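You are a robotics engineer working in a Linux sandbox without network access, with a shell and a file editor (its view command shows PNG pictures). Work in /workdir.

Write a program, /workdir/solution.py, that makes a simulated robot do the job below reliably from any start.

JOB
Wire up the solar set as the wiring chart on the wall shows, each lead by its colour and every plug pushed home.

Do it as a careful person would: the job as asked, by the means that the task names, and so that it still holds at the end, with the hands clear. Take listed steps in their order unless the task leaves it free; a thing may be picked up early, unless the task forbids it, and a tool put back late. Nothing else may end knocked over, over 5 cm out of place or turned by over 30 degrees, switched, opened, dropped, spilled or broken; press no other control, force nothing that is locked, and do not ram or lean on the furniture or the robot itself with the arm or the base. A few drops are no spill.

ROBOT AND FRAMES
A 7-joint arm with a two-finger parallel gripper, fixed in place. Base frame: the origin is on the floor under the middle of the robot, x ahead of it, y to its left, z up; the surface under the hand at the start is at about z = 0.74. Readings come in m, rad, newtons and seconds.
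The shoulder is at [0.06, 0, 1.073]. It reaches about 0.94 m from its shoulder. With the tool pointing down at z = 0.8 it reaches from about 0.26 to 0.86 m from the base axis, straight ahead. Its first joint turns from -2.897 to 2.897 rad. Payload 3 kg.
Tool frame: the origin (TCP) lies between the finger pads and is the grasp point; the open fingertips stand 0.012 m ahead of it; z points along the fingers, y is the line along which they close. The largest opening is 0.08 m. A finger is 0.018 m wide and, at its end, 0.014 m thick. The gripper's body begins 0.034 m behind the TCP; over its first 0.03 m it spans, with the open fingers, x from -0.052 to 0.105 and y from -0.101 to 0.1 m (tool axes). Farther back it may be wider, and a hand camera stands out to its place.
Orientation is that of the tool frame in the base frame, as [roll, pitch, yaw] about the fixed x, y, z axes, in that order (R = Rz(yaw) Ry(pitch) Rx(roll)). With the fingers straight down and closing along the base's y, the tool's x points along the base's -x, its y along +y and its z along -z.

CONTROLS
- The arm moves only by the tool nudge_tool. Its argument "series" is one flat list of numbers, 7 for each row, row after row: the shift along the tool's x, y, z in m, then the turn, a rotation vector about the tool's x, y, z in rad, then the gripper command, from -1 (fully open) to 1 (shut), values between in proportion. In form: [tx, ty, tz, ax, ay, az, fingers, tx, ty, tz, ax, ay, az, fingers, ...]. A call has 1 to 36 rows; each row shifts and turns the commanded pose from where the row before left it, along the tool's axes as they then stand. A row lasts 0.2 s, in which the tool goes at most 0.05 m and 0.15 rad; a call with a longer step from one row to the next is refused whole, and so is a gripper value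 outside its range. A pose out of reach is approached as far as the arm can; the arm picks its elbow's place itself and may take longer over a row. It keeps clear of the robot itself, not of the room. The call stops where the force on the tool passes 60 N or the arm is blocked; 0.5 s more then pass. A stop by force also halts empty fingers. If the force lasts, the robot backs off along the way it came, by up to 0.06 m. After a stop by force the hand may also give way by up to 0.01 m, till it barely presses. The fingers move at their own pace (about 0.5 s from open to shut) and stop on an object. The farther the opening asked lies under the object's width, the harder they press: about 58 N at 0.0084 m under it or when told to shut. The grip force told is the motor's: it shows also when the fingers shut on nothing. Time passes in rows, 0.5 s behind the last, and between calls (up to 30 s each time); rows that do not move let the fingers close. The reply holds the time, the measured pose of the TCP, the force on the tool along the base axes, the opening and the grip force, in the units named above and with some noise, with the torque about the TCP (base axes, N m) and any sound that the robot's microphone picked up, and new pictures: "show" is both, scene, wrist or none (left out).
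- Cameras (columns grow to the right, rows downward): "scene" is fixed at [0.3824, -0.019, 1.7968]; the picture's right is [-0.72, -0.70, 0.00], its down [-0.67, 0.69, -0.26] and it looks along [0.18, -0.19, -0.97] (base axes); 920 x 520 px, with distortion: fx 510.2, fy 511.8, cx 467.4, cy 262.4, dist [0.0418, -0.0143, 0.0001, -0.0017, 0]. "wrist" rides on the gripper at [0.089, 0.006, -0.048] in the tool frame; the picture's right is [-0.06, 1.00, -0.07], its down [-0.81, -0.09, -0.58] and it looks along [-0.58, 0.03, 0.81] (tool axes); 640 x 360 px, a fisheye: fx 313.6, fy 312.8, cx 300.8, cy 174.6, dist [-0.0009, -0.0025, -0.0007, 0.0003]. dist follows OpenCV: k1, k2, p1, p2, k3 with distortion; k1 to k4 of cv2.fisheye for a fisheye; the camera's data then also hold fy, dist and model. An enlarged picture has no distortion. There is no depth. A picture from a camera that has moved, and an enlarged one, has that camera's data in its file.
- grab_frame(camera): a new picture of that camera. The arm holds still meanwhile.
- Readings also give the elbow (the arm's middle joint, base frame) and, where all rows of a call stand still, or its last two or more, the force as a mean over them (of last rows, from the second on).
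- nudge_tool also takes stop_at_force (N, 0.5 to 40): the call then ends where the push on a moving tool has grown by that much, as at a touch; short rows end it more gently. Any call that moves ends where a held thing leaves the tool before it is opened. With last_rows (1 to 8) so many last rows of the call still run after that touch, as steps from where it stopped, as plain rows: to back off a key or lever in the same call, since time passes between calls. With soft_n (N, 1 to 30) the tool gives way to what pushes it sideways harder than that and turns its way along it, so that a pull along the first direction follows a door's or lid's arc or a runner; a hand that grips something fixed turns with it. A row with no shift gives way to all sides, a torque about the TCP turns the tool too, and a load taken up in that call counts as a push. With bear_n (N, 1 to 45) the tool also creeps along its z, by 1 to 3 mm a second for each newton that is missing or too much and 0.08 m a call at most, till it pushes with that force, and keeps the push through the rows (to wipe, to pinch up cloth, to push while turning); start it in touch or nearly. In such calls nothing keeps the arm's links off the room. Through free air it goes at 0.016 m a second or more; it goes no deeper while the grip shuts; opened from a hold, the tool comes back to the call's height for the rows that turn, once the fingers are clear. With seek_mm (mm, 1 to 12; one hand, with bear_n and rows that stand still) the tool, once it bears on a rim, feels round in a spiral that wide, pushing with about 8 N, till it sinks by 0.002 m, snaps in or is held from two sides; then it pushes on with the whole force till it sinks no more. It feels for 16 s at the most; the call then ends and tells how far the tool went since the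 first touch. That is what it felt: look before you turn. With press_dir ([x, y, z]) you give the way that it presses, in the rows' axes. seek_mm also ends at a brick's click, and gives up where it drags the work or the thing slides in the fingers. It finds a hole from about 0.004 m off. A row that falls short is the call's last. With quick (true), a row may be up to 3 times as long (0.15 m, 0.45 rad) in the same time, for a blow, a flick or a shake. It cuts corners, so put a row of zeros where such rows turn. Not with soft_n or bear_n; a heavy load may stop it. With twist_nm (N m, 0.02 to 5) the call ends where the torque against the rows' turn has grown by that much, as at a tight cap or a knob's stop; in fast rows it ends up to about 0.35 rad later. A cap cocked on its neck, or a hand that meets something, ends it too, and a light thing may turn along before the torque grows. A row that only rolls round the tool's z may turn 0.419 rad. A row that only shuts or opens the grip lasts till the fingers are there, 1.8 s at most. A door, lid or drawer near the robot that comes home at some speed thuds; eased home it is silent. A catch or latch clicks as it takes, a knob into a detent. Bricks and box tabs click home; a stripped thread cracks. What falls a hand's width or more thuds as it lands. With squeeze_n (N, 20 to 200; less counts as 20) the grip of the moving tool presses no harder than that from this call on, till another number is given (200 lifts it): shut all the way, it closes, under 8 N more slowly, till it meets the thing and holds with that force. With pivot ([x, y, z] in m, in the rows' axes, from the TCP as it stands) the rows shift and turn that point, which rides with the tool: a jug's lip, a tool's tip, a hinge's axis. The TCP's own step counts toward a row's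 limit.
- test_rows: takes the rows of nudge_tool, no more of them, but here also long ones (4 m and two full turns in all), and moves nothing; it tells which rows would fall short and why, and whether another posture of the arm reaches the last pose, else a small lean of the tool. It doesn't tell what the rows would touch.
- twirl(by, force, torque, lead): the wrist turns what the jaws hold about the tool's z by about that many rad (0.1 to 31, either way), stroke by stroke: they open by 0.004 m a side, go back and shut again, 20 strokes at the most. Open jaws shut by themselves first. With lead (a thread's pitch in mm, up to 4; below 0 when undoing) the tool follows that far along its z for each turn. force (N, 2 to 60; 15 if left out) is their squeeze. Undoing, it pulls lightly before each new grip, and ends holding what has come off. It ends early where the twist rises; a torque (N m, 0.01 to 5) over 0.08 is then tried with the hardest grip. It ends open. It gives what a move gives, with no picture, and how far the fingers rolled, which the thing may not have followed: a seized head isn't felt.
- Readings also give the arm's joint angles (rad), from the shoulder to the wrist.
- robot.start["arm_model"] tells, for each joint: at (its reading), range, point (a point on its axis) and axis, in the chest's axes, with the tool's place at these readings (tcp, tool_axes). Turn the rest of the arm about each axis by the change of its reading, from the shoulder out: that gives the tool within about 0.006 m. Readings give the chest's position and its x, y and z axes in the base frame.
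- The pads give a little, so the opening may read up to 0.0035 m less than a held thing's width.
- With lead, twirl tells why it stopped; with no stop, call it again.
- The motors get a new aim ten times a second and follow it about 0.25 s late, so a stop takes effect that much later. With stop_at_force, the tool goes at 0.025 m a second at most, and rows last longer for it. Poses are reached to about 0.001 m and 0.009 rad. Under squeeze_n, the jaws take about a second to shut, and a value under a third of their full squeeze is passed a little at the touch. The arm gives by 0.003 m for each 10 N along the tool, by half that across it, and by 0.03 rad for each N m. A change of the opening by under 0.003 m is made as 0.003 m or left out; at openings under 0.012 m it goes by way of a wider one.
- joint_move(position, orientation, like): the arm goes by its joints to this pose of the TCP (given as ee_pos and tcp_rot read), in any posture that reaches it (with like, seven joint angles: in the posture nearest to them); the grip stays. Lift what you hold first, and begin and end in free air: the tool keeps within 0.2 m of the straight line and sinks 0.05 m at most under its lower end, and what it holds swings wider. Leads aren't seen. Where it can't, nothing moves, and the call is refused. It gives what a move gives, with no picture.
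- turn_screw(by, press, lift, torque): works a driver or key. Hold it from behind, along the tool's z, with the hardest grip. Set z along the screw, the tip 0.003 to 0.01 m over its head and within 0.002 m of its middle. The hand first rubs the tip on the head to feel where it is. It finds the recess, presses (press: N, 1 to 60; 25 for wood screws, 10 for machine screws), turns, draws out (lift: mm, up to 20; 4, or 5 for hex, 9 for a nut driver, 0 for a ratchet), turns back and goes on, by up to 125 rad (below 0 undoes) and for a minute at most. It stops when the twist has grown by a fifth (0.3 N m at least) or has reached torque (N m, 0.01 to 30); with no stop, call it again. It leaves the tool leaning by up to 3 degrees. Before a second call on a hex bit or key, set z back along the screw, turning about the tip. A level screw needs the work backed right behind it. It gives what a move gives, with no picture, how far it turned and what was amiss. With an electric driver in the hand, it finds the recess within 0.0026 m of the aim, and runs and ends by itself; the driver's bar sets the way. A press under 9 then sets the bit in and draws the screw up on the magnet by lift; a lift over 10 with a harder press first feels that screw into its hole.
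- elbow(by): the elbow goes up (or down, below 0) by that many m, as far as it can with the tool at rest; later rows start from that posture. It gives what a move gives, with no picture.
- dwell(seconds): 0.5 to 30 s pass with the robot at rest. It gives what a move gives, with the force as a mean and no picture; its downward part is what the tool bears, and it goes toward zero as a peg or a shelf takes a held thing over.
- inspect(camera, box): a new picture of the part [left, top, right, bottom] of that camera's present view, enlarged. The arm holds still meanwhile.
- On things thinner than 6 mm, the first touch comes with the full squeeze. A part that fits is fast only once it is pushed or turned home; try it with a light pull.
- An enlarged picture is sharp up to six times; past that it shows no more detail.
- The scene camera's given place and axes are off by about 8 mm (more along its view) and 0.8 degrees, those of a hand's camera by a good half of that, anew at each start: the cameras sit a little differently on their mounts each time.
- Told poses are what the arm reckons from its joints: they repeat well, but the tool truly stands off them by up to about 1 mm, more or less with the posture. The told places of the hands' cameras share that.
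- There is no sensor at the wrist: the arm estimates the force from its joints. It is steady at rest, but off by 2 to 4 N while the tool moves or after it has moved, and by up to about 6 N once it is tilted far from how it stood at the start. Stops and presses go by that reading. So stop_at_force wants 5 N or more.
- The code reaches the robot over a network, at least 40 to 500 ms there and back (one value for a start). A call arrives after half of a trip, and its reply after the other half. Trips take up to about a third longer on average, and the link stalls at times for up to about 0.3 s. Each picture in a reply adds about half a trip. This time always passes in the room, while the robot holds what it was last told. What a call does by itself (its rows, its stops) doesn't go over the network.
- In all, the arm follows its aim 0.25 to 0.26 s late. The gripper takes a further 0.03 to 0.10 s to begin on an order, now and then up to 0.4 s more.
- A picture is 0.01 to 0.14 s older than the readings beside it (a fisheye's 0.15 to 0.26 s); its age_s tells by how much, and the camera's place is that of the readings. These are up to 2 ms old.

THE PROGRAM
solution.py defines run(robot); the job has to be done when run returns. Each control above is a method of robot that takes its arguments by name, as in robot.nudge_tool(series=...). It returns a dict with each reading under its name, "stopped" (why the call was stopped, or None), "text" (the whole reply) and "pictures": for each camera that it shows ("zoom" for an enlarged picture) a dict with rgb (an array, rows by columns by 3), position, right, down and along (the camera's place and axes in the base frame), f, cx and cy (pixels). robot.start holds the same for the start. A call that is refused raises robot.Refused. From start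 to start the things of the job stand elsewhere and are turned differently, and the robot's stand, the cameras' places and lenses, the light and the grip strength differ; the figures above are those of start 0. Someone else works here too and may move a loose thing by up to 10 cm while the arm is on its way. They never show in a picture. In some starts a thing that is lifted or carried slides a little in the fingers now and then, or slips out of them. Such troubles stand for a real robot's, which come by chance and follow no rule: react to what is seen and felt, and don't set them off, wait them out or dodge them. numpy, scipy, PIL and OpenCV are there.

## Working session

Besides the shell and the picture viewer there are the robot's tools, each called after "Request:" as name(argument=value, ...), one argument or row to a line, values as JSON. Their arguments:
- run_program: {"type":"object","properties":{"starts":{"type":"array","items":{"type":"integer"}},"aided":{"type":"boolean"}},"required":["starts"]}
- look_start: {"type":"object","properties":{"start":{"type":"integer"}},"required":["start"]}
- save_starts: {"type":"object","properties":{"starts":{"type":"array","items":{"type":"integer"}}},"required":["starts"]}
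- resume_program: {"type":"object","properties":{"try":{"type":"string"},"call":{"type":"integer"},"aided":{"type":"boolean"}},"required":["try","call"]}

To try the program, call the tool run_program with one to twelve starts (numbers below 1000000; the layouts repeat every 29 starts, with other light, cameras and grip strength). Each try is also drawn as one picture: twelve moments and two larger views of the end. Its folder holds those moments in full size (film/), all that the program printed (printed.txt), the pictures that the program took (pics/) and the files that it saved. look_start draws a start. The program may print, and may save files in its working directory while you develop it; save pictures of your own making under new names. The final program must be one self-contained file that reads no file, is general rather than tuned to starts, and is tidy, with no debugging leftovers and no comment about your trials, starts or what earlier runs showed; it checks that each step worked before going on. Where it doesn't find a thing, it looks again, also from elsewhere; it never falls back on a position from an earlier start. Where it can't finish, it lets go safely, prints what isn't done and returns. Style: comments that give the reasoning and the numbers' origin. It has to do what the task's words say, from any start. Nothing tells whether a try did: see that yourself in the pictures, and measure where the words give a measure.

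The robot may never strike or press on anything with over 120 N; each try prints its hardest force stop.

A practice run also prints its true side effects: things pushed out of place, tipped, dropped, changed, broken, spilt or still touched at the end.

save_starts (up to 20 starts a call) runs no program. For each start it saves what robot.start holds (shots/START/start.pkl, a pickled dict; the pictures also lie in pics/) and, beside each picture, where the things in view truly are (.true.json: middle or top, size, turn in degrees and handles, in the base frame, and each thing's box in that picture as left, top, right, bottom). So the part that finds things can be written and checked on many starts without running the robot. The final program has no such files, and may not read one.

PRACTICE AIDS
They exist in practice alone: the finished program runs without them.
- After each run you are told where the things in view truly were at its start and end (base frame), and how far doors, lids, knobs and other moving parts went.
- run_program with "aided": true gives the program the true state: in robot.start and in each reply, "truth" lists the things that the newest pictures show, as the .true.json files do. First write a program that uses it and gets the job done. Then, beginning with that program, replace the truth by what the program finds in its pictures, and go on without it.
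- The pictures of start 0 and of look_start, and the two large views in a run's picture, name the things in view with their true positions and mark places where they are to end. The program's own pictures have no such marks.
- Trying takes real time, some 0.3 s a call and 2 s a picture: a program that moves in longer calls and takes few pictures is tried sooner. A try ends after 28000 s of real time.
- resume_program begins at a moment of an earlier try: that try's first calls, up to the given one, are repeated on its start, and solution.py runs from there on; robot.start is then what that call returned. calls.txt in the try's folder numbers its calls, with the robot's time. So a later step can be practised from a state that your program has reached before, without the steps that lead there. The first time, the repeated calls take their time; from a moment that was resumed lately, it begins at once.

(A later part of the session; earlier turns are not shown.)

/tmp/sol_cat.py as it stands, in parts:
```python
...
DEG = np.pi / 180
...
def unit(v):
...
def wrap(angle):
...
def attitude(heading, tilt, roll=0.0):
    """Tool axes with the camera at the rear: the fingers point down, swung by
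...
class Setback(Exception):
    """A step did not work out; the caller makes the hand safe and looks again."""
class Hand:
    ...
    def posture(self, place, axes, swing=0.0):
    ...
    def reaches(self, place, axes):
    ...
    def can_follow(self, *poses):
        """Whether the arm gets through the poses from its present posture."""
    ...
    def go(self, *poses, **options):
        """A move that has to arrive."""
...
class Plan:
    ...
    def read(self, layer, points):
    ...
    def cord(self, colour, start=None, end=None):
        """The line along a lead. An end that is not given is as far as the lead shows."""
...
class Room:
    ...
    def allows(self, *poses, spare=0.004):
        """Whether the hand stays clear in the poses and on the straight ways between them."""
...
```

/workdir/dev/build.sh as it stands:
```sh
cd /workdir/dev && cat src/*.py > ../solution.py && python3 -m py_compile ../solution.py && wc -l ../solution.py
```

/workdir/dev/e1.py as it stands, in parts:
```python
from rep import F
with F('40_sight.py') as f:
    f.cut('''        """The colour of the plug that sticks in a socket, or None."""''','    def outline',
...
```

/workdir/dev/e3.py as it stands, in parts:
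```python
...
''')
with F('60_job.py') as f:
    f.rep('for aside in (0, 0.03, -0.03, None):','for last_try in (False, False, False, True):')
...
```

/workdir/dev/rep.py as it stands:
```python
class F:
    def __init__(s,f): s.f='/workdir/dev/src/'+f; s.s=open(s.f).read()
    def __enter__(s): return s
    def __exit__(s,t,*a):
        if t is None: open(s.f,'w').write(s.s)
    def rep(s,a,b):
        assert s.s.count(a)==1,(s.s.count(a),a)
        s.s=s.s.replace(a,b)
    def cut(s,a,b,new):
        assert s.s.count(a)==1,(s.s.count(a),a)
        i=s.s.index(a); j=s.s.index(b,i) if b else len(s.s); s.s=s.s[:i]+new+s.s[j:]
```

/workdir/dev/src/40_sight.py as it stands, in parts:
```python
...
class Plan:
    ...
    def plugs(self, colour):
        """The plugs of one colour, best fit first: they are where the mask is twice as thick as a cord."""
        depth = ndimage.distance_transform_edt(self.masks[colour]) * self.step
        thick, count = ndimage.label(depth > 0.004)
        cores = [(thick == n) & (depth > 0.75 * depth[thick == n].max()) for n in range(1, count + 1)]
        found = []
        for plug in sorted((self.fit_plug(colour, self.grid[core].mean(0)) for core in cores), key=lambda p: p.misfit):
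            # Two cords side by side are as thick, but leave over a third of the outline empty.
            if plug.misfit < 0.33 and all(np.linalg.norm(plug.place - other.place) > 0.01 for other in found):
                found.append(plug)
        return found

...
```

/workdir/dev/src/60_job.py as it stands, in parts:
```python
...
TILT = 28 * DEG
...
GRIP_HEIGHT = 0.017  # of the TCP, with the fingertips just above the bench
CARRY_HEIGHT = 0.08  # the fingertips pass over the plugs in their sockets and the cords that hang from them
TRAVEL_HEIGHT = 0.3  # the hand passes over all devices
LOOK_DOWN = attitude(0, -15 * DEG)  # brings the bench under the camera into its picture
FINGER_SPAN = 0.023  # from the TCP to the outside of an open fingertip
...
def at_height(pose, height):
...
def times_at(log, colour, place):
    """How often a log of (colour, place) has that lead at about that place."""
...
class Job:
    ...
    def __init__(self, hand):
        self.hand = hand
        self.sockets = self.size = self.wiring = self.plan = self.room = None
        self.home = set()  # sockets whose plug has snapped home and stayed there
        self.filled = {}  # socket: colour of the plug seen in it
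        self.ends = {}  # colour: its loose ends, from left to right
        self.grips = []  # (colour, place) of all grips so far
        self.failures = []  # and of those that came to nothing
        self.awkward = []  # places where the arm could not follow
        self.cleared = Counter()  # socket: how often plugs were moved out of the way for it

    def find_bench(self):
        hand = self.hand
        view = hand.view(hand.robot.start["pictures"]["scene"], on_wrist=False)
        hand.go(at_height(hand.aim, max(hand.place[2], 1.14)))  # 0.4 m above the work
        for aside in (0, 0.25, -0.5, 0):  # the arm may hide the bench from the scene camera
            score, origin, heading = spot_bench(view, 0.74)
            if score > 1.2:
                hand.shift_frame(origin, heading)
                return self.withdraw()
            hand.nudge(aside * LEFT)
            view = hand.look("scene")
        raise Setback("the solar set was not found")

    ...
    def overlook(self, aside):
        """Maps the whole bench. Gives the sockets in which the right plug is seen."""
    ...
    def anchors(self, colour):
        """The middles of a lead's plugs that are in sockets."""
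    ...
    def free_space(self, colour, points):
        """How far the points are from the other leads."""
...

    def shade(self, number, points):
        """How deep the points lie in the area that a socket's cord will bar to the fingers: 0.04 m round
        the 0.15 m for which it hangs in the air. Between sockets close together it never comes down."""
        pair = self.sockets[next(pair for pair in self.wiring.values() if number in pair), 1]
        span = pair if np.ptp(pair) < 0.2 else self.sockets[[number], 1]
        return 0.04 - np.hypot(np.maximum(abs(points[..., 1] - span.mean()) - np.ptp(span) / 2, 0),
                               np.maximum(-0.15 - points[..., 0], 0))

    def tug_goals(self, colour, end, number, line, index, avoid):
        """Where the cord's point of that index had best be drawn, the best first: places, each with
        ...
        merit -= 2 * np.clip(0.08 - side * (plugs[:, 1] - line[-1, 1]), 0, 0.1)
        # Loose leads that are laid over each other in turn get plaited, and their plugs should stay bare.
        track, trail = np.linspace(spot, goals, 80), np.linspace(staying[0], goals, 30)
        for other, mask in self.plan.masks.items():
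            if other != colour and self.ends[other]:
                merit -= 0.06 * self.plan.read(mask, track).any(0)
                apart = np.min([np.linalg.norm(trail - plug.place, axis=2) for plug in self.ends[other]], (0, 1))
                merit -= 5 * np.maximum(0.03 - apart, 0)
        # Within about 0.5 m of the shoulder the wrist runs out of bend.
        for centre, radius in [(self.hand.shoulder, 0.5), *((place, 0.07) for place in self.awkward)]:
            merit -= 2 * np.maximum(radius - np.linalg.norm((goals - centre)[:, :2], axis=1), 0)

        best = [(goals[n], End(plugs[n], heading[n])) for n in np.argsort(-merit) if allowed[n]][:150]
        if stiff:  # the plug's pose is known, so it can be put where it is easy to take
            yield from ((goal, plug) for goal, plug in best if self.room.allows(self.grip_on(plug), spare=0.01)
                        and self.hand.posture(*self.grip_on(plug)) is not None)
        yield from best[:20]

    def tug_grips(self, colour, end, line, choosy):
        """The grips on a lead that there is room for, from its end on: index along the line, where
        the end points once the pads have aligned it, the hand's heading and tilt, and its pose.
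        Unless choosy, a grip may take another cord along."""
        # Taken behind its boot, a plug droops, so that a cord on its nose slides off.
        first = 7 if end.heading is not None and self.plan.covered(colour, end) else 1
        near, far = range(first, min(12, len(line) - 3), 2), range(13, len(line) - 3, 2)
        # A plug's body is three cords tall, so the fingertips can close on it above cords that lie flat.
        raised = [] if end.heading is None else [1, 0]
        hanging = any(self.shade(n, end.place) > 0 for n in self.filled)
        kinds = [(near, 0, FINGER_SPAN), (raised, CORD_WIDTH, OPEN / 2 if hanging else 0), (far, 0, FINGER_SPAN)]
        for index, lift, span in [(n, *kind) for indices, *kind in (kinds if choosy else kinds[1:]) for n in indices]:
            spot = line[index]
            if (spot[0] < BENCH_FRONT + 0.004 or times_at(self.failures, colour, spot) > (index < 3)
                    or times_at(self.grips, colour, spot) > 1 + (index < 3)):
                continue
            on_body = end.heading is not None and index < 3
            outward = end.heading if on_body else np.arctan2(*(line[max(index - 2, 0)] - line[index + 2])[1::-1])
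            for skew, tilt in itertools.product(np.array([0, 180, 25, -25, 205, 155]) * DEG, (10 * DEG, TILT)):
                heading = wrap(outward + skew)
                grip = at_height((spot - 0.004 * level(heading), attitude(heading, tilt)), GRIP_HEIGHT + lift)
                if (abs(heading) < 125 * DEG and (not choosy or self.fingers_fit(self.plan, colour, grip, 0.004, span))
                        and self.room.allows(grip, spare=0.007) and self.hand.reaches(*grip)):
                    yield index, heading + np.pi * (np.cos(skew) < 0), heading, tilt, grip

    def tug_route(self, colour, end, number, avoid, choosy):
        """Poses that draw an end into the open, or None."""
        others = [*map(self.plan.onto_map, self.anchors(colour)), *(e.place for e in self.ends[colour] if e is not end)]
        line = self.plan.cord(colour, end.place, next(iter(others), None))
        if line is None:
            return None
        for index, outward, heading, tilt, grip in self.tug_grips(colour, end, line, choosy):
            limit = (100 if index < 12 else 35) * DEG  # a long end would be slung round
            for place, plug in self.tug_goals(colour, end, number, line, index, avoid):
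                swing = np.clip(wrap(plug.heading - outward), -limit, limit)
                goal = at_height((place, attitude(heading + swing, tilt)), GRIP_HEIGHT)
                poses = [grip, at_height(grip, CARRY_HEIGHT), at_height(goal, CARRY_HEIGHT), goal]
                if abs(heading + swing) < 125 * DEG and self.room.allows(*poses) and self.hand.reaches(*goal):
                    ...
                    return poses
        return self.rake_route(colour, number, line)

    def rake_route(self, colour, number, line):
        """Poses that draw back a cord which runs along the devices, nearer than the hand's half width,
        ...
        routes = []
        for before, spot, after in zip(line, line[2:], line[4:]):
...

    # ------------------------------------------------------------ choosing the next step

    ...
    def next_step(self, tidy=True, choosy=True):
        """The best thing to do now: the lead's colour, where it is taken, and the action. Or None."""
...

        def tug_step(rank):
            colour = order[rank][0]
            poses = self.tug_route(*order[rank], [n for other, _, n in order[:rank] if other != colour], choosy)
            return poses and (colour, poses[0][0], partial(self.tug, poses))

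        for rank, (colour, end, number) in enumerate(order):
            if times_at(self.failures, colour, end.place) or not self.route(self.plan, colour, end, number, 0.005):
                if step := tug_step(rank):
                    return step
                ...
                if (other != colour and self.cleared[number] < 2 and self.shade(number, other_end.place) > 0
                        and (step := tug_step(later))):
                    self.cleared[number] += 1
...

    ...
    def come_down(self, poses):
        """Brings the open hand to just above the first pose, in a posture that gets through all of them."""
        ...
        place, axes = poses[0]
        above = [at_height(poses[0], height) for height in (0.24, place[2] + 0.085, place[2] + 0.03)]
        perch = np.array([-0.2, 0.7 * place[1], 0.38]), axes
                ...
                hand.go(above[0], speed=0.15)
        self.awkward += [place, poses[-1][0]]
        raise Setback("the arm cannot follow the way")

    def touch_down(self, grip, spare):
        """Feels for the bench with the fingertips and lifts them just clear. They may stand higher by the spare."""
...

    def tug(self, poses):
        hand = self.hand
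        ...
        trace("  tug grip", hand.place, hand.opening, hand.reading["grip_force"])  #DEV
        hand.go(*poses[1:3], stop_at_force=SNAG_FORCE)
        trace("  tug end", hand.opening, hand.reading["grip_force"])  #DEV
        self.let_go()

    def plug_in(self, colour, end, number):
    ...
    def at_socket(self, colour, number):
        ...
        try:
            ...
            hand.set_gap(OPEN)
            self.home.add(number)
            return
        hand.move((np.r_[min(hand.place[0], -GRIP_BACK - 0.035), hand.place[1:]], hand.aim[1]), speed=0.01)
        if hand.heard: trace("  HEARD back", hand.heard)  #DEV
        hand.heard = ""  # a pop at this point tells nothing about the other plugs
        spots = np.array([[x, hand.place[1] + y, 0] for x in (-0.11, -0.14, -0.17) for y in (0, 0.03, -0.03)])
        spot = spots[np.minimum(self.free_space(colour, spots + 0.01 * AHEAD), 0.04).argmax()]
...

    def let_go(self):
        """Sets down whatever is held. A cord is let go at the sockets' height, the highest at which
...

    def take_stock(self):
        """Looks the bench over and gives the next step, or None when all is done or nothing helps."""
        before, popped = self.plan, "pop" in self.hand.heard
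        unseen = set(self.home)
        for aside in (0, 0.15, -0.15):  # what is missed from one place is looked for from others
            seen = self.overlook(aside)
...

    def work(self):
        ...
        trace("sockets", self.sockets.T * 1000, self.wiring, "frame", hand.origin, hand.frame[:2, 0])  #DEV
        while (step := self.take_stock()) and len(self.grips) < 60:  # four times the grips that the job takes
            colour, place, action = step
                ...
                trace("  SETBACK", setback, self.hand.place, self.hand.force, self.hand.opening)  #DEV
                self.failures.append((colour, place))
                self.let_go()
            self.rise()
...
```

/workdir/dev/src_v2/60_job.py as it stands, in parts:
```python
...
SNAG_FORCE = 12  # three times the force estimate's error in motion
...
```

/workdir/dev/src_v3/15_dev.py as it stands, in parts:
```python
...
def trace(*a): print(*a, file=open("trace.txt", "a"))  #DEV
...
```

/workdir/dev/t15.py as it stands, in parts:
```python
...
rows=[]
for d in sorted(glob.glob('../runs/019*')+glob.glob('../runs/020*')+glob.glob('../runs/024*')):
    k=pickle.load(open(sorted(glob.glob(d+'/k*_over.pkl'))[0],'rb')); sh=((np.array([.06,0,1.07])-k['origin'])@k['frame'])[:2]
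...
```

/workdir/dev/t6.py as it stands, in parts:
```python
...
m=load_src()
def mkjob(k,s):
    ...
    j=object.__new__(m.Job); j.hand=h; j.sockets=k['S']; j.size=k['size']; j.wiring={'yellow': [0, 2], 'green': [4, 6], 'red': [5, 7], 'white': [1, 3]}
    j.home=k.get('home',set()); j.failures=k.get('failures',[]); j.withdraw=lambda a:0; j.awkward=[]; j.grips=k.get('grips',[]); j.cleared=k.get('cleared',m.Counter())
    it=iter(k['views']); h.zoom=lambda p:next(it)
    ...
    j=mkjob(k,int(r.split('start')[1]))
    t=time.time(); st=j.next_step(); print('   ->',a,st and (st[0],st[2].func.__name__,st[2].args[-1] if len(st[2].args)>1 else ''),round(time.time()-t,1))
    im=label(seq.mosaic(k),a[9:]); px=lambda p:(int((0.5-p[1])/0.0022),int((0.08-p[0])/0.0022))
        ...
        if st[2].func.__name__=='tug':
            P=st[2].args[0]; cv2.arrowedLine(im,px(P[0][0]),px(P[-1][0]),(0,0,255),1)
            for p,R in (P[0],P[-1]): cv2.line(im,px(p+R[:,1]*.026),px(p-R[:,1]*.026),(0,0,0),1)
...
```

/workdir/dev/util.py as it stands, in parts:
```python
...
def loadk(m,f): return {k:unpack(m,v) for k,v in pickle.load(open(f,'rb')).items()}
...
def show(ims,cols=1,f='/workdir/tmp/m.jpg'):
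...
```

```bash
cd /workdir/dev; cp -r src src_v4; cat > e.py <<'E'
from rep import F
with F('60_job.py') as f:
    f.rep('''        self.awkward = []  # places where the arm could not follow
''','''        self.drawn_to = []  # (colour, goal) of the tugs since the last plug went home
''')
    f.rep('''        self.awkward += [place, poses[-1][0]]
''','')
    f.rep('''        # Within about 0.5 m of the shoulder the wrist runs out of bend.
        for centre, radius in [(self.hand.shoulder, 0.5), *((place, 0.07) for place in self.awkward)]:
''','''        # Within about 0.5 m of the shoulder the wrist runs out of bend; and what did not help is not repeated.
        for centre, radius in [(self.hand.shoulder, 0.5), *((goal, 0.07) for c, goal in self.drawn_to if c == colour)]:
''')
    f.rep('''            for skew, tilt in itertools.product(np.array([0, 180, 25, -25, 205, 155]) * DEG, (10 * DEG, TILT)):
''','''            most = 15 if index < 4 else 25  # so much askew, a body or a cord still has 3 mm to either finger
            skews = np.array([0, 180, most, -most, 180 + most, 180 - most]) * DEG
            for skew, tilt in itertools.product(skews, (10 * DEG, TILT)):
''')
    f.cut('''    def tug_route(self''','''    def rake_route''','''    def tug_routes(self, colour, end, number, line, avoid, choosy):
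        """For each grip, the poses that lead to the best goal which it can reach."""
        for index, outward, heading, tilt, grip in self.tug_grips(colour, end, line, choosy):
            limit = (100 if index < 12 else 35) * DEG  # a long end would be slung round
            for place, plug in self.tug_goals(colour, end, number, line, index, avoid):
                swing = np.clip(wrap(plug.heading - outward), -limit, limit)
                goal = at_height((place, attitude(heading + swing, tilt)), GRIP_HEIGHT)
                poses = [grip, at_height(grip, CARRY_HEIGHT), at_height(goal, CARRY_HEIGHT), goal]
                if abs(heading + swing) < 125 * DEG and self.room.allows(*poses) and self.hand.reaches(*goal):
                    _notes[id(poses)] = ("tug", colour, "end", line[0, :2].round(3), "index", str(index) + "h" * bool(grip[0][2] > GRIP_HEIGHT) + "B" * (not choosy), "spot", line[index, :2].round(3), "goal", place[:2], (np.array([outward, heading, tilt, swing]) / DEG).round(), "avoid", avoid)  #DEV
                    yield poses
                    break

    def tug_route(self, colour, end, number, avoid, choosy):
        """Poses that draw an end into the open, if possible without a change of posture. Or None."""
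        others = [*map(self.plan.onto_map, self.anchors(colour)), *(e.place for e in self.ends[colour] if e is not end)]
        line = self.plan.cord(colour, end.place, next(iter(others), None))
        if line is None:
            return None
        first = None
        for poses in itertools.islice(self.tug_routes(colour, end, number, line, avoid, choosy), 20):
            if self.hand.can_follow(at_height(poses[0], APPROACH_HEIGHT), *poses):
                trace(*_notes[id(poses)])  #DEV
                return poses
            first = first or poses
        if first: trace(*_notes[id(first)])  #DEV
        return first or self.rake_route(colour, number, line)

''')
    f.rep('''for height in (0.24, place''','''for height in (APPROACH_HEIGHT, place''')
    f.rep('''TRAVEL_HEIGHT = 0.3 ''','''APPROACH_HEIGHT = 0.24  # the hand can turn above the fan, the tallest device in the front row
TRAVEL_HEIGHT = 0.3 ''')
    f.rep('''        hand = self.hand
        self.come_down(poses)
        self.touch_down(poses[0], spare=0.007)''','''        hand = self.hand
        self.drawn_to.append((colour, poses[-1][0]))
        self.come_down(poses)
        self.touch_down(poses[0], spare=0.007)''')
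    f.rep('def tug(self, poses)','def tug(self, colour, poses)')
    f.rep('partial(self.tug, poses)','partial(self.tug, colour, poses)')
    f.rep('''            self.home.add(number)
''','''            self.home.add(number)
            self.drawn_to.clear()
''')
    f.rep('< 60:  # four times','< 90:  # six times')
open('src/15_dev.py','a').write('_notes = {}  #DEV\n')
E
python3 e.py; sed -i 's/j.awkward=\[\];/j.drawn_to=[]; h.can_follow=lambda *a:True;/; s/P=st\[2\].args\[0\]/P=st[2].args[1]/; s/st\[2\].args\[-1\] if len(st\[2\].args)>1/st[2].args[-1] if len(st[2].args)>2/' t6.py; sh build.sh; cat > t16.py <<'E'
from t6 import *
for r,n,c in (('034_start192',57,'yellow'),('034_start180',45,'red')):
    j=mkjob(loadk(m,f'../runs/{r}/k{n:03d}_over.pkl'),int(r[-3:]))
    for i in range(6):
        st=j.next_step(); j.drawn_to.append((c,st[2].args[1][-1][0]))
E
python3 t16.py
```

```text
1355 ../solution.py

== k0 t=0 Y....R.R out [-1, 0, 1] y(-26,131,-53,0.11) g(-61,270,-9,0.14) g(-148,80,-20,0.11) w(-27,6,-26,0.06) w(-143,-137,-40,0.07)
tug yellow end [-0.026  0.131] index 5 spot [-0.041  0.15 ] goal [-0.125  0.14 ] [-26. -26.  28.  -9.] avoid []
tug yellow end [-0.026  0.131] index 5 spot [-0.041  0.15 ] goal [-0.125  0.21 ] [-26. -26.  28.  61.] avoid []
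tug yellow end [-0.026  0.131] index 5 spot [-0.041  0.15 ] goal [-0.11  0.08] [-26. -26.  28.  -9.] avoid []
tug yellow end [-0.026  0.131] index 5 spot [-0.041  0.15 ] goal [-0.17  0.15] [-26. -26.  28. -44.] avoid []
tug yellow end [-0.026  0.131] index 5 spot [-0.041  0.15 ] goal [-0.125  0.23 ] [-26. -26.  28.  26.] avoid []
tug yellow end [-0.026  0.131] index 5 spot [-0.041  0.15 ] goal [-0.185  0.06 ] [-26. -26.  28. -44.] avoid []

== k0 t=0 Y.Y..R.. out [-1, 0, -1] g(-87,240,-9,0.13) g(-37,107,15,0.07) r(-209,-327,-77,0.19) w(-90,-117,-15,0.09) w(-109,-315,-20,0.17)
tug red end [-0.21  -0.327] index 1h spot [-0.21  -0.322] goal [-0.185 -0.33 ] [-78. -78.  10.  78.] avoid []
tug red end [-0.21  -0.327] index 1h spot [-0.21  -0.322] goal [-0.14 -0.26] [-78. -78.  10.  43.] avoid []
tug red end [-0.21  -0.327] index 1h spot [-0.21  -0.322] goal [-0.23 -0.29] [-78. -78.  10.  43.] avoid []
tug red end [-0.21  -0.327] index 1h spot [-0.21  -0.322] goal [-0.14 -0.19] [-78. -78.  10.  78.] avoid []
tug red end [-0.21  -0.327] index 1h spot [-0.21  -0.322] goal [-0.14 -0.35] [-78. -78.  10.  78.] avoid []
tug red end [-0.21  -0.327] index 1h spot [-0.21  -0.322] goal [-0.11 -0.27] [-78. -78.  10.  43.] avoid []
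```

```bash
cd /workdir/dev; awk '/== k21/,/== k39/' ../runs/034_start192/trace.txt | grep -E "^tug|tug end|HEARD" | cut -c1-170; python3 - <<'E'
from util import *
fs=sorted(glob.glob('../runs/034_start192/film/*.png')); print(fs[:5], cv2.imread(fs[0]).shape)
show([cv2.imread(f)[:,:,::-1] for f in fs[:3]],3)
E
```

```text
tug yellow end [0.012 0.14 ] index 11 spot [-0.033  0.171] goal [-0.125  0.17 ] [-16. -16.  28. -54.] avoid []
  tug end 0.0034 9.4
tug yellow end [0.008 0.209] index 9 spot [-0.037  0.207] goal [-0.155  0.18 ] [-2. -2. 28. 12.] avoid []
  tug end 0.0039 0.1
tug yellow end [0.008 0.191] index 9 spot [-0.037  0.193] goal [-0.155  0.16 ] [-8. -8. 28. 19.] avoid []
  tug end 0.002 0.1
tug yellow end [0.008 0.172] index 9 spot [-0.037  0.174] goal [-0.155  0.14 ] [-9. -9. 28. 20.] avoid []
  tug end 0.002 0.1
tug yellow end [0.01 0.13] index 11 spot [-0.034  0.161] goal [-0.155  0.19 ] [-16. -16.  28.  -4.] avoid []
  tug end 0.0031 22.8
tug yellow end [0.009 0.104] index 7 spot [-0.022  0.12 ] goal [-0.14  0.15] [ -5.  -5.  28. -13.] avoid []
  tug end 0.0028 23.0
tug yellow end [-0.114  0.101] index 5 spot [-0.124  0.122] goal [-0.125  0.14 ] [-77. -77.  28.  77.] avoid []
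  tug end 0.0034 0.0
['../runs/034_start192/film/00_0s.png', '../runs/034_start192/film/01_48s.png', '../runs/034_start192/film/02_128s.png', '../runs/034_start192/film/03_208s.png', '../runs/034_start192/film/04_344s.png'] (400, 640, 3)
```

View /workdir/tmp/m.jpg

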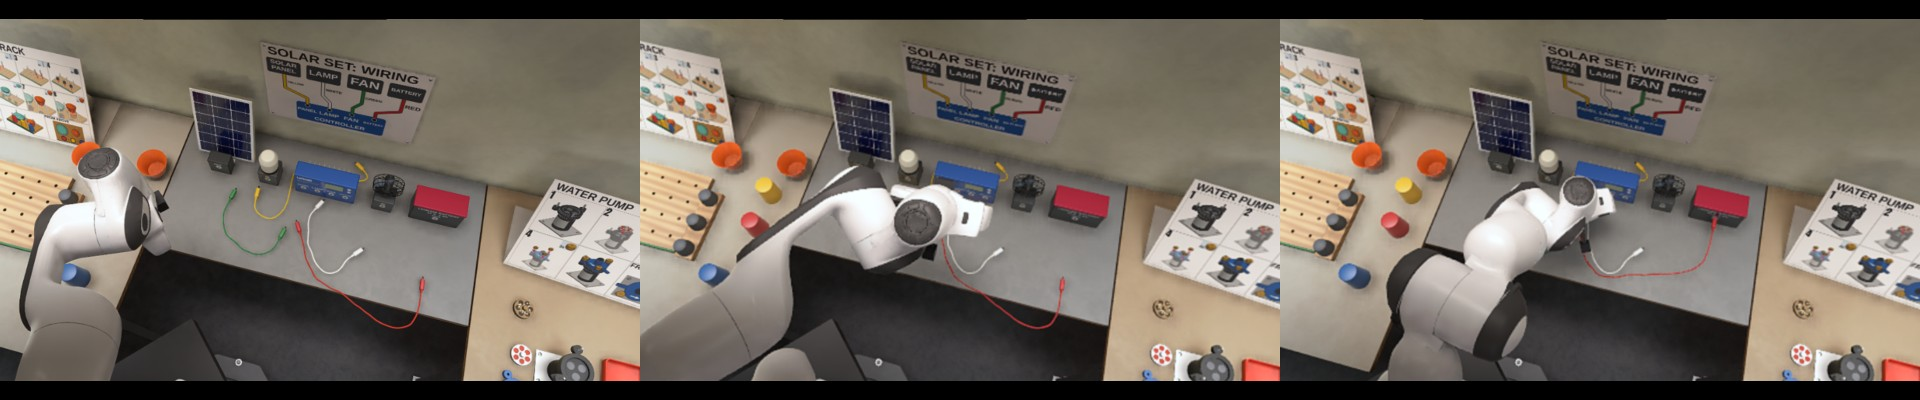

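```bash
cd /workdir/dev; cat > t17.py <<'E'
from util import *
import re
n=0
for d in sorted(glob.glob('../runs/020*')+glob.glob('../runs/024*')+glob.glob('../runs/034*')):
    B=open(d+'/trace.txt').read().split('\n== ')[1:]
    for b,nb in zip(B,B[1:]):
        g=re.search(r'tug (\w+) end \[(.*?)\] index (\S+) spot \[(.*?)\] goal \[(.*?)\]',b); a=re.search(r'tug grip \[.*\] (\S+) (\S+)',b); e=re.search(r'tug end (\S+) (\S+)',b)
        if g and a:
            n+=1
            if float(a[2])<2 or not e or float(e[2])<1:
                p=np.array(g[2].split(),float)*1000
                q=np.array(re.findall(g[1][0]+r'\((-?\d+),(-?\d+)',nb.split('\n')[0]),float)
                print(d[8:].replace('start',''),b.split()[0],g[1],g[3],a[1],a[2],e and (e[1],e[2]),'way %d'%(1000*np.linalg.norm(np.array(g[4].split(),float)-np.array(g[5].split(),float))),'moved %d'%(np.linalg.norm(q-p,axis=1).min() if len(q) else -1))
print(n)
E
python3 t17.py
```

```text
020_123 k40 white 7 0.0043 2.4 ('0.0035', '0.0') way 73 moved 106
020_126 k11 green 5 0.0111 34.0 None way 87 moved 55
020_129 k38 white 1 0.0128 56.7 None way 92 moved 73
020_133 k45 green 37 0.0041 0.7 ('0.0035', '9.0') way 104 moved 45
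020_133 k49 green 9 0.0034 0.0 ('0.0034', '0.0') way 170 moved 130
020_133 k52 green 11 0.0027 0.1 ('0.0027', '0.1') way 170 moved 120
020_136 k37 white 9 0.0018 66.7 None way 68 moved 5
020_137 k25 red 9 0.0036 1.6 ('0.0039', '0.0') way 114 moved 15
024_149 k35 white 9 0.0038 2.9 None way 29 moved 15
024_149 k46 green 39B 0.0035 5.6 None way 147 moved 4
024_163 k27 yellow 7 0.0035 0.1 ('0.0035', '0.1') way 121 moved 16
024_163 k29 yellow 11 0.0029 0.1 ('0.0029', '0.0') way 128 moved 3
024_163 k32 yellow 13 0.002 0.1 ('0.002', '0.1') way 127 moved 2
024_163 k34 yellow 9 0.0039 0.1 ('0.0039', '0.1') way 120 moved 61
024_166 k11 green 11 0.0031 38.3 ('0.0034', '0.0') way 92 moved 27
024_170 k38 white 7 0.0055 0.1 ('0.0031', '0.1') way 43 moved 5
024_172 k49 green 1h 0.0116 57.5 None way 82 moved 71
024_173 k41 green 9 0.0039 1.5 ('0.0037', '5.3') way 62 moved 88
034_180 k82 white 15 0.0032 0.0 ('0.0032', '0.1') way 90 moved 6
034_185 k29 red 7 0.0048 16.3 None way 42 moved 3
034_191 k29 yellow 7 0.0039 1.1 ('0.0037', '0.1') way 99 moved 1
034_191 k59 white 25 0.0039 1.6 ('0.0037', '5.0') way 148 moved 146
034_192 k27 yellow 9 0.0039 0.1 ('0.0039', '0.1') way 121 moved 19
034_192 k29 yellow 9 0.002 0.0 ('0.002', '0.1') way 122 moved 19
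034_192 k31 yellow 9 0.0022 0.2 ('0.002', '0.1') way 122 moved 43
034_192 k37 yellow 5 0.0034 0.1 ('0.0034', '0.0') way 18 moved 32
034_192 k69 yellow 15 0.0039 1.9 ('0.0039', '1.7') way 72 moved 47
034_192 k79 yellow 15 0.0039 0.6 ('0.0039', '0.1') way 45 moved 8
034_192 k81 yellow 17 0.0034 0.0 ('0.0034', '0.1') way 49 moved 8
034_192 k83 yellow 21 0.002 0.1 ('0.002', '0.1') way 64 moved 32
034_192 k85 yellow 5 0.0031 23.3 None way 71 moved 13
034_192 k87 yellow 25 0.0025 0.0 ('0.0025', '0.1') way 78 moved 263
034_192 k120 green 9 0.0039 0.1 ('0.0039', '0.1') way 50 moved 3
034_192 k124 green 7 0.0042 0.7 ('0.0031', '23.0') way 23 moved 34
034_202 k31 red 5 0.0041 1.2 ('0.003', '21.1') way 87 moved 81
356
```

```bash
cd /workdir/dev; ls -d ../runs/*start18 ../runs/*start47; python3 summ.py 019_start47; python3 seq.py 019_start47:0:12 024_start163:4:16
```

```text
../runs/008_start18
../runs/010_start18
../runs/015_start18
../runs/019_start47
47 t=1736 YWYWGRGR [0, 6, 3, 6, 1, 1, 0, 1] 
       r7'12 Tr1 r5'10 Ty7 Ty9 Ty11 Tw1 Cg1 Ty17 Ty9(STOP k24) Ty17 Ty7 g6'12 Tg21 Cw19 Tg1 Cw9 g4'17 w3'12 Tw1 w1'15 Ty11 Ty1 y0<k46  along as the tool got> y2'11 Ty1 Ty1 Ty13 Ty1 Ty1 Ty1 Ty1 Ty9 Ty1 y0'16
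```

View /workdir/tmp/m.jpg

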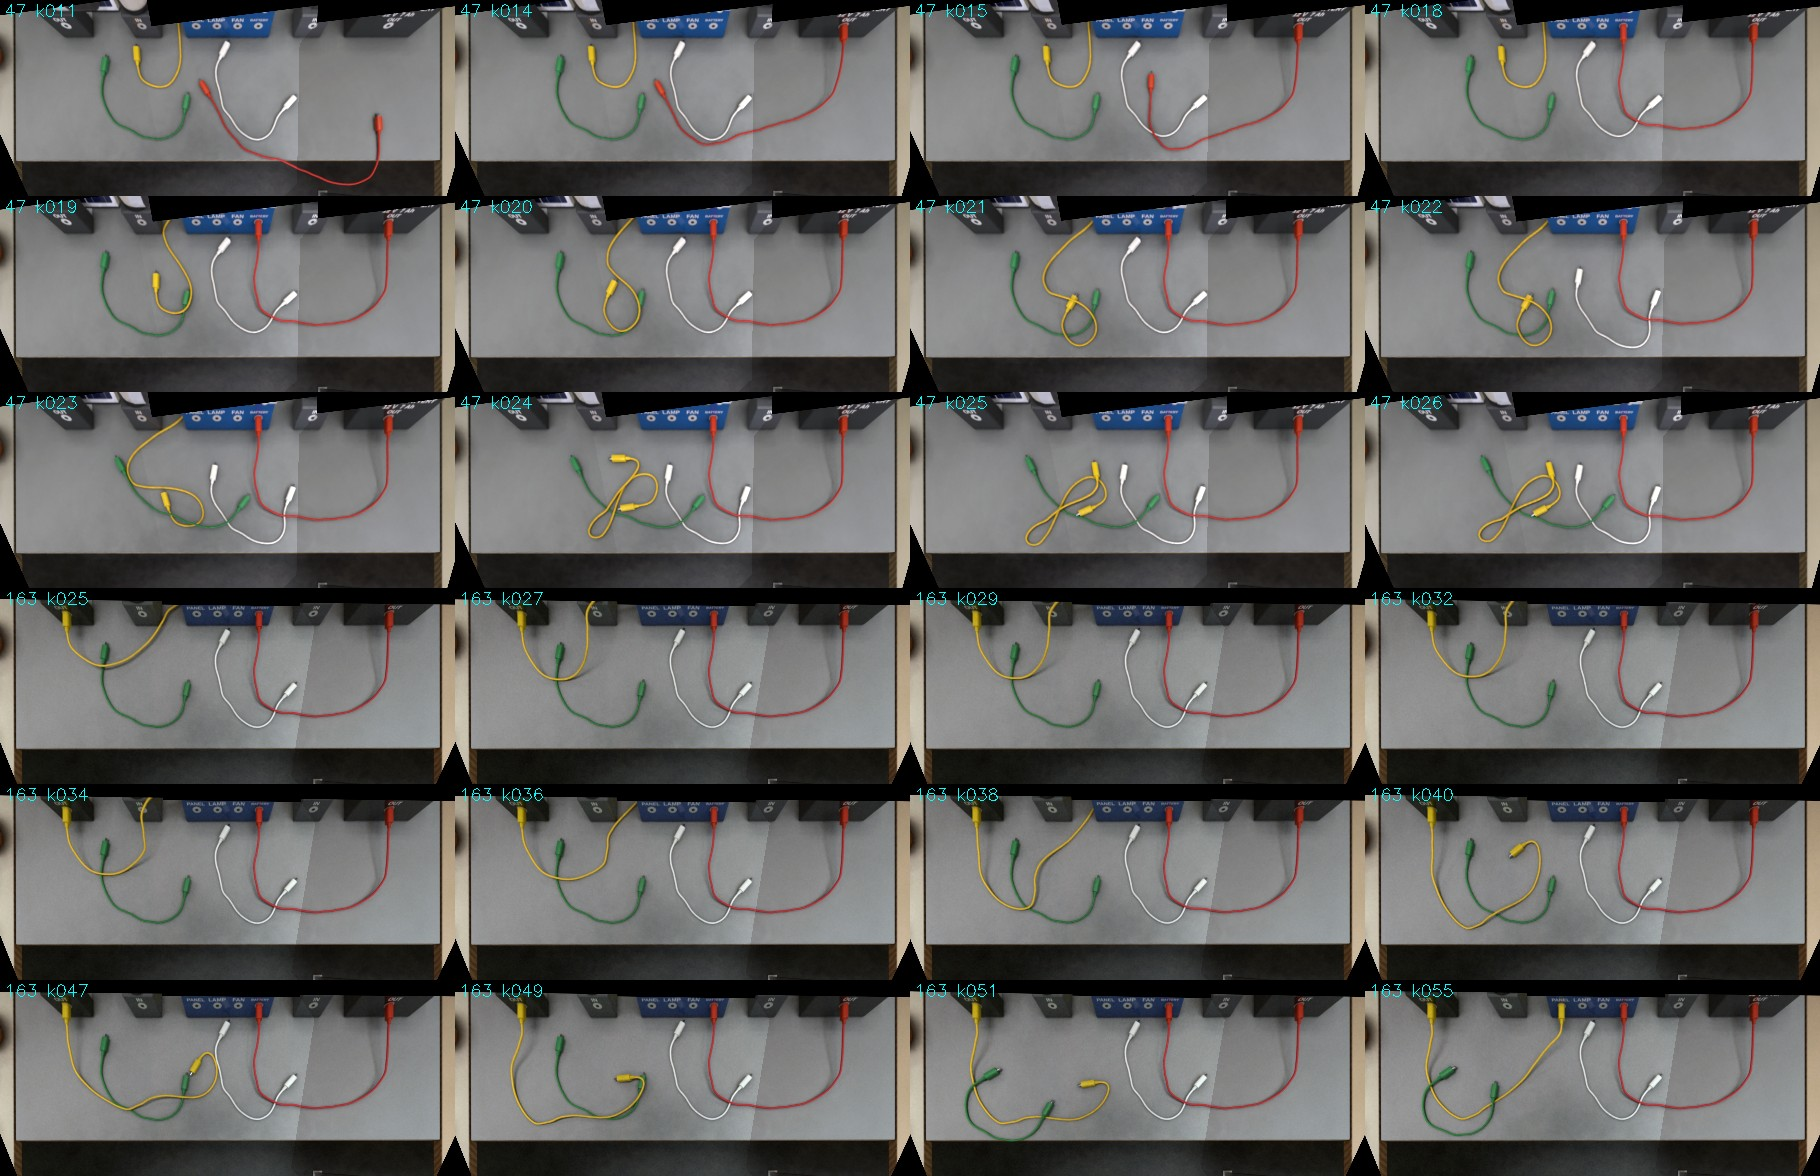

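```bash
cd /workdir/dev; cat > e.py <<'E'
from rep import F
with F('60_job.py') as f:
    f.rep('''        self.home = set() ''','''        self.side_plan = None  # a map from a second place, made after a failure
        self.home = set() ''')
    f.rep('''                poses = [grip, at_height(grip, CARRY_HEIGHT), at_height(goal, CARRY_HEIGHT), goal]
''','''                # A hidden end that is lifted may climb onto a device, so it is drawn low where the way is free.
                low = end.heading is None and self.free_space(colour, np.linspace(grip[0], goal[0], 40)).min() > 0.01
                height = 0.03 if low else CARRY_HEIGHT
                poses = [grip, at_height(grip, height), at_height(goal, height), goal]
''')
    f.cut('''    def tug_route(self''','''    # ------------------------------------------------------------ choosing''','''    def tug_step(self, colour, end, number, avoid, choosy):
        """A step that draws an end into the open, if possible without a change of posture. Or None."""
        others = [*map(self.plan.onto_map, self.anchors(colour)), *(e.place for e in self.ends[colour] if e is not end)]
        line = self.plan.cord(colour, end.place, next(iter(others), None))
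        if line is None:
            return None
        best = None
        for poses in itertools.islice(self.tug_routes(colour, end, number, line, avoid, choosy), 20):
            if self.hand.can_follow(at_height(poses[0], APPROACH_HEIGHT), *poses):
                best = poses
                break
            best = best or poses
        if not best:
            return self.rake_step(colour, number, line)
        trace(*_notes[id(best)], "height", best[1][0][2])  #DEV
        return colour, best[0][0], partial(self.tug, colour, best)

    def rake_step(self, colour, number, line):
        """A step that draws back a cord which runs along the devices, nearer than the hand's half width,
        and so cannot be gripped: the fingertips come down beyond it and slide over the bench. Or None."""
        ways = []
        for before, spot, after in zip(line, line[2:], line[4:]):
            start, goal = ((np.array([x, spot[1], GRIP_HEIGHT]), attitude(0, TILT)) for x in (spot[0] + 0.025, -0.17))
            free = self.free_space(colour, np.linspace(start[0], goal[0], 40)).min()
            if (spot[0] > -0.12 and abs(unit(after - before)[0]) < 0.6 and free > FINGER_SPAN
                    and not times_at(self.grips, colour, start[0]) and self.room.allows(start, goal)):
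                ways.append((free - 0.3 * abs(spot[1] - self.sockets[number, 1]), start, goal))
        if not ways:
            return None
        _, start, goal = max(ways, key=lambda way: way[0])
        trace("tug", colour, "index R", start[0])  #DEV
        return colour, start[0], partial(self.rake, start, goal)

''')
    f.cut('''        def tug_step(rank):''','''        for rank, (colour''','''        def tug_for(rank):
            earlier = [n for other, _, n in order[:rank] if other != order[rank][0]]
            return self.tug_step(*order[rank], earlier, choosy)

''')
    f.rep('step := tug_step(rank)','step := tug_for(rank)'); f.rep('step := tug_step(later)','step := tug_for(later)')
    f.rep('''        hand.go(*poses[1:3], stop_at_force=SNAG_FORCE)
        trace("  tug end", hand.opening, hand.reading["grip_force"])  #DEV
        self.let_go()
''','''        if hand.reading["grip_force"] < 0.5:  # a pinched cord gives about 4 N
            raise Setback("the fingers missed the cord")
        hand.go(*poses[1:3], stop_at_force=SNAG_FORCE)
        trace("  tug end", hand.opening, hand.reading["grip_force"])  #DEV
        self.let_go()

    def rake(self, start, goal):
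        self.come_down([start, goal])
        self.touch_down(start, spare=0.007)
        self.hand.go(goal, stop_at_force=SNAG_FORCE)
''')
    f.rep('''            on_body = end.heading is not None and index < 3
''','''            on_body = end.heading is not None and index < 3
            if choosy and not on_body and self.in_the_air(colour, line[max(index - 2, 0):index + 3]):
                continue
''')
    f.rep('''    def shade(self''','''    def in_the_air(self, colour, points):
        """Whether a stretch of cord stands in an arch, so that from a second place it seems to lie elsewhere."""
        return self.side_plan is not None and not self.side_plan.read(
            ndimage.maximum_filter(self.side_plan.masks[colour], 5), points).all()

    def shade(self''')
    f.rep('''    def take_stock(self):''','''    def take_stock(self, after_failure):''')
    f.rep('''        unseen = set(self.home)
''','''        if after_failure:
            self.overlook(-0.15)
        self.side_plan = self.plan if after_failure else None
        unseen = set(self.home)
''')
    f.rep('''        while (step := self.take_stock()) and''','''        failed = False
        while (step := self.take_stock(failed)) and''')
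    f.rep('''            hand.heard = ""
            try:''','''            hand.heard, failed = "", False
            try:''')
    f.rep('''                self.failures.append((colour, place))
''','''                failed = True
                self.failures.append((colour, place))
''')
E
python3 e.py; sed -i 's/j.drawn_to=\[\];/j.drawn_to=[]; j.side_plan=None;/' t6.py; python3 t6.py 034_start192:25 024_start149:31; cat > t18.py <<'E'
from t6 import *
# side-view agreement on flat cords
for r,a,b in (('034_start180',29,31),('034_start180',29,30),('024_start149',43,45),('024_start149',44,46)):
    J=[mkjob(loadk(m,f'../runs/{r}/k{n:03d}_over.pkl'),int(r[-3:])) for n in (a,b)]
    J[0].side_plan=J[1].plan; print(J[0].plan.eye,J[1].plan.eye, J[1].plan.seen[100:300].all(0).nonzero()[0][[0,-1]])
    for c in m.COLOURS:
        L=J[0].plan.cord(c); print(c,''.join('^' if J[0].in_the_air(c,L[i-2:i+3]) else '_' for i in range(2,len(L)-2)))
E
python3 t18.py | grep -v "^==" | grep .; grep "== k25" ../runs/034_start192/trace.txt | cut -c1-30
```

```text
== k0 t=0 Y....R.R out [-1, -1, 0] y(33,130,-27,0.04) g(-60,270,-7,0.15) g(-142,90,-10,0.09) w(-27,6,-26,0.07) w(-142,-137,-41,0.07)
tug yellow end [0.012 0.14 ] index 11 spot [-0.033  0.171] goal [-0.125  0.17 ] [-16. -16.  28. -54.] avoid [] height 0.08
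   -> 034_start192:25 ('yellow', 'tug', '') 0.1

== k0 t=0 Y.Y..R.R out [1, 1, 1, 0] g(-23,175,42,0.10) g(13,-115,-43,0.05) w(-238,-29,-3,0.07) w(-164,-187,-7,0.10)
tug green index R [-0.0471  0.1288  0.017 ]
   -> 024_start149:31 ('green', 'rake', '') 0.8
[-0.3198 -0.0009  0.4855] [-0.3192 -0.1519  0.4863] [ 11 919]
yellow _^^^^^^^^^^^^^^^^^^^^^^__________________________________________________________________________^^^^^^^^^^^^^^^^^^^^^^^^^^
green _________________________________________________________________________
red ^^^^^^^^^^^^^^^^^^^^^^^______________________________________________^^^^^^^_^^^^^^^
white _________________________________________________________________________
[-0.3198 -0.0009  0.4855] [-0.3196  0.1487  0.4854] [ 11 919]
yellow ^^^^^^^^^^^^^^^^^^^^^^^^^^^______________________________________________________________________^^^^^^^^^^^^^^^^^^^^^^^^^^
green _________________________________________________________________________
red _^^^^^^^^^^^^^^^^^^^^^^^_____________________________________________^^^^^^^^^^^^^^^
white _________________________________________________________________________
[-0.3245 -0.0042  0.501 ] [-0.3254 -0.1547  0.5004] [ 11 919]
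yellow ^^^^^^^^^^^^^^^^^^^^^^^^^^^^______________________________________________________________________^^^^^^^^^^^^^^^^^^^^^^^^^^
green ___^^^^^^^^^^^^^^^__________________________________________________
red ^^^^^^^^^^^^^^^^^^^^^^^^^^^^____________________________________________________________________^^^^^^^^^^^^^^^^^^^^^^^^^^^^
white __^^^^^^^^^^^^^^^^^^^^^^____________________________^^^^^^^^^^^^^^^^^^^^^^^^
[-0.3254  0.1454  0.5003] [-0.3254 -0.1547  0.5004] [ 11 919]
yellow ^^^^^^^^^^^^^^^^^^^^^^^^^^^^^^^^_______________________________________________________________^^^^^^^^^^^^^^^^^^^^^^^^^^^^^
green _^^^^^^^^^^^^^^^^^^^^^^^______________________________________________
red ^^^^^^^^^^^^^^^^^^^^^^^^^^^^^^^^^____________________________________________________________^^^^^^^^^^^^^^^^^^^^^^^^^^^^^^^^
white ^^^^^^^^^^^^^^^^^^^^^^^^^^^^____________________^^^^^^^^^^^^^^^^^^^^^^^^^^^^
== k25 t=312 Y....R.R out [-1,
```

```bash
cd /workdir/dev; cat > e.py <<'E'
from rep import F
with F('40_sight.py') as f:
    f.rep('''            if plug.misfit < 0.33 and all(np.linalg.norm(plug.place - other.place) > 0.01 for other in found):
''','''            if (plug.misfit < 0.33 and self.read(self.seen, plug.place)
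                    and all(np.linalg.norm(plug.place - other.place) > 0.01 for other in found)):
''')
E
python3 e.py; python3 t6.py 034_start192:25 024_start149:31;  awk '$2>305 && $2<315' ../runs/034_start192/calls.txt | tr '\n' ';'; sh build.sh
```

```text
179 307.2 s nudge_tool;180 310.4 s joint_move;181 311.6 s nudge_tool;182 311.8 s inspect;183 312.2 s inspect;184 312.6 s inspect;185 314.0 s test_rows;1383 ../solution.pyTraceback (most recent call last):
  File "/workdir/dev/t6.py", line 16, in <module>
    j=mkjob(k,int(r.split('start')[1]))
  File "/workdir/dev/t6.py", line 10, in mkjob
    j.locate_leads(j.overlook(0)); return j
    ~~~~~~~~~~~~~~^^^^^^^^^^^^^^^
  File "/tmp/sol_cat.py", line 855, in locate_leads
    self.ends = {colour: self.loose_ends(colour) for colour in COLOURS}
                         ~~~~~~~~~~~~~~~^^^^^^^^
  File "/tmp/sol_cat.py", line 870, in loose_ends
    ends = [plug for plug in self.plan.plugs(colour)
                             ~~~~~~~~~~~~~~~^^^^^^^^
  File "/tmp/sol_cat.py", line 641, in plugs
    if (plug.misfit < 0.33 and self.read(self.seen, plug.place)
                               ~~~~~~~~~^^^^^^^^^^^^^^^^^^^^^^^
  File "/tmp/sol_cat.py", line 585, in read
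    return ndimage.map_coordinates(layer, np.moveaxis(cells, -1, 0), float, order=0, mode="nearest")
           ~~~~~~~~~~~~~~~~~~~~~~~^^^^^^^^^^^^^^^^^^^^^^^^^^^^^^^^^^^^^^^^^^^^^^^^^^^^^^^^^^^^^^^^^^
    raise RuntimeError('input and output rank must be > 0')
RuntimeError: input and output rank must be > 0
```

```bash
cd /workdir/dev; sed -i 's/self.read(self.seen, plug.place)/self.read(self.seen, plug.place[None]).all()/' src/40_sight.py; python3 t6.py 034_start192:25 024_start149:31 && sh build.sh
```

```text
== k0 t=0 Y....R.R out [-1, -1, 0] y(9,142) g(-60,270,-7,0.15) g(-142,90,-10,0.09) w(-27,6,-26,0.07) w(-142,-137,-41,0.07)
tug yellow end [0.009 0.143] index 11 spot [-0.036  0.173] goal [-0.155  0.2  ] [-17. -17.  28.  -2.] avoid [] height 0.03
   -> 034_start192:25 ('yellow', 'tug', '') 0.1

== k0 t=0 Y.Y..R.R out [1, 1, 1, 0] g(-23,175,42,0.10) g(13,-115,-43,0.05) w(-238,-29,-3,0.07) w(-164,-187,-7,0.10)
tug green index R [-0.0471  0.1288  0.017 ]
   -> 024_start149:31 ('green', 'rake', '') 0.9
1383 ../solution.py
```

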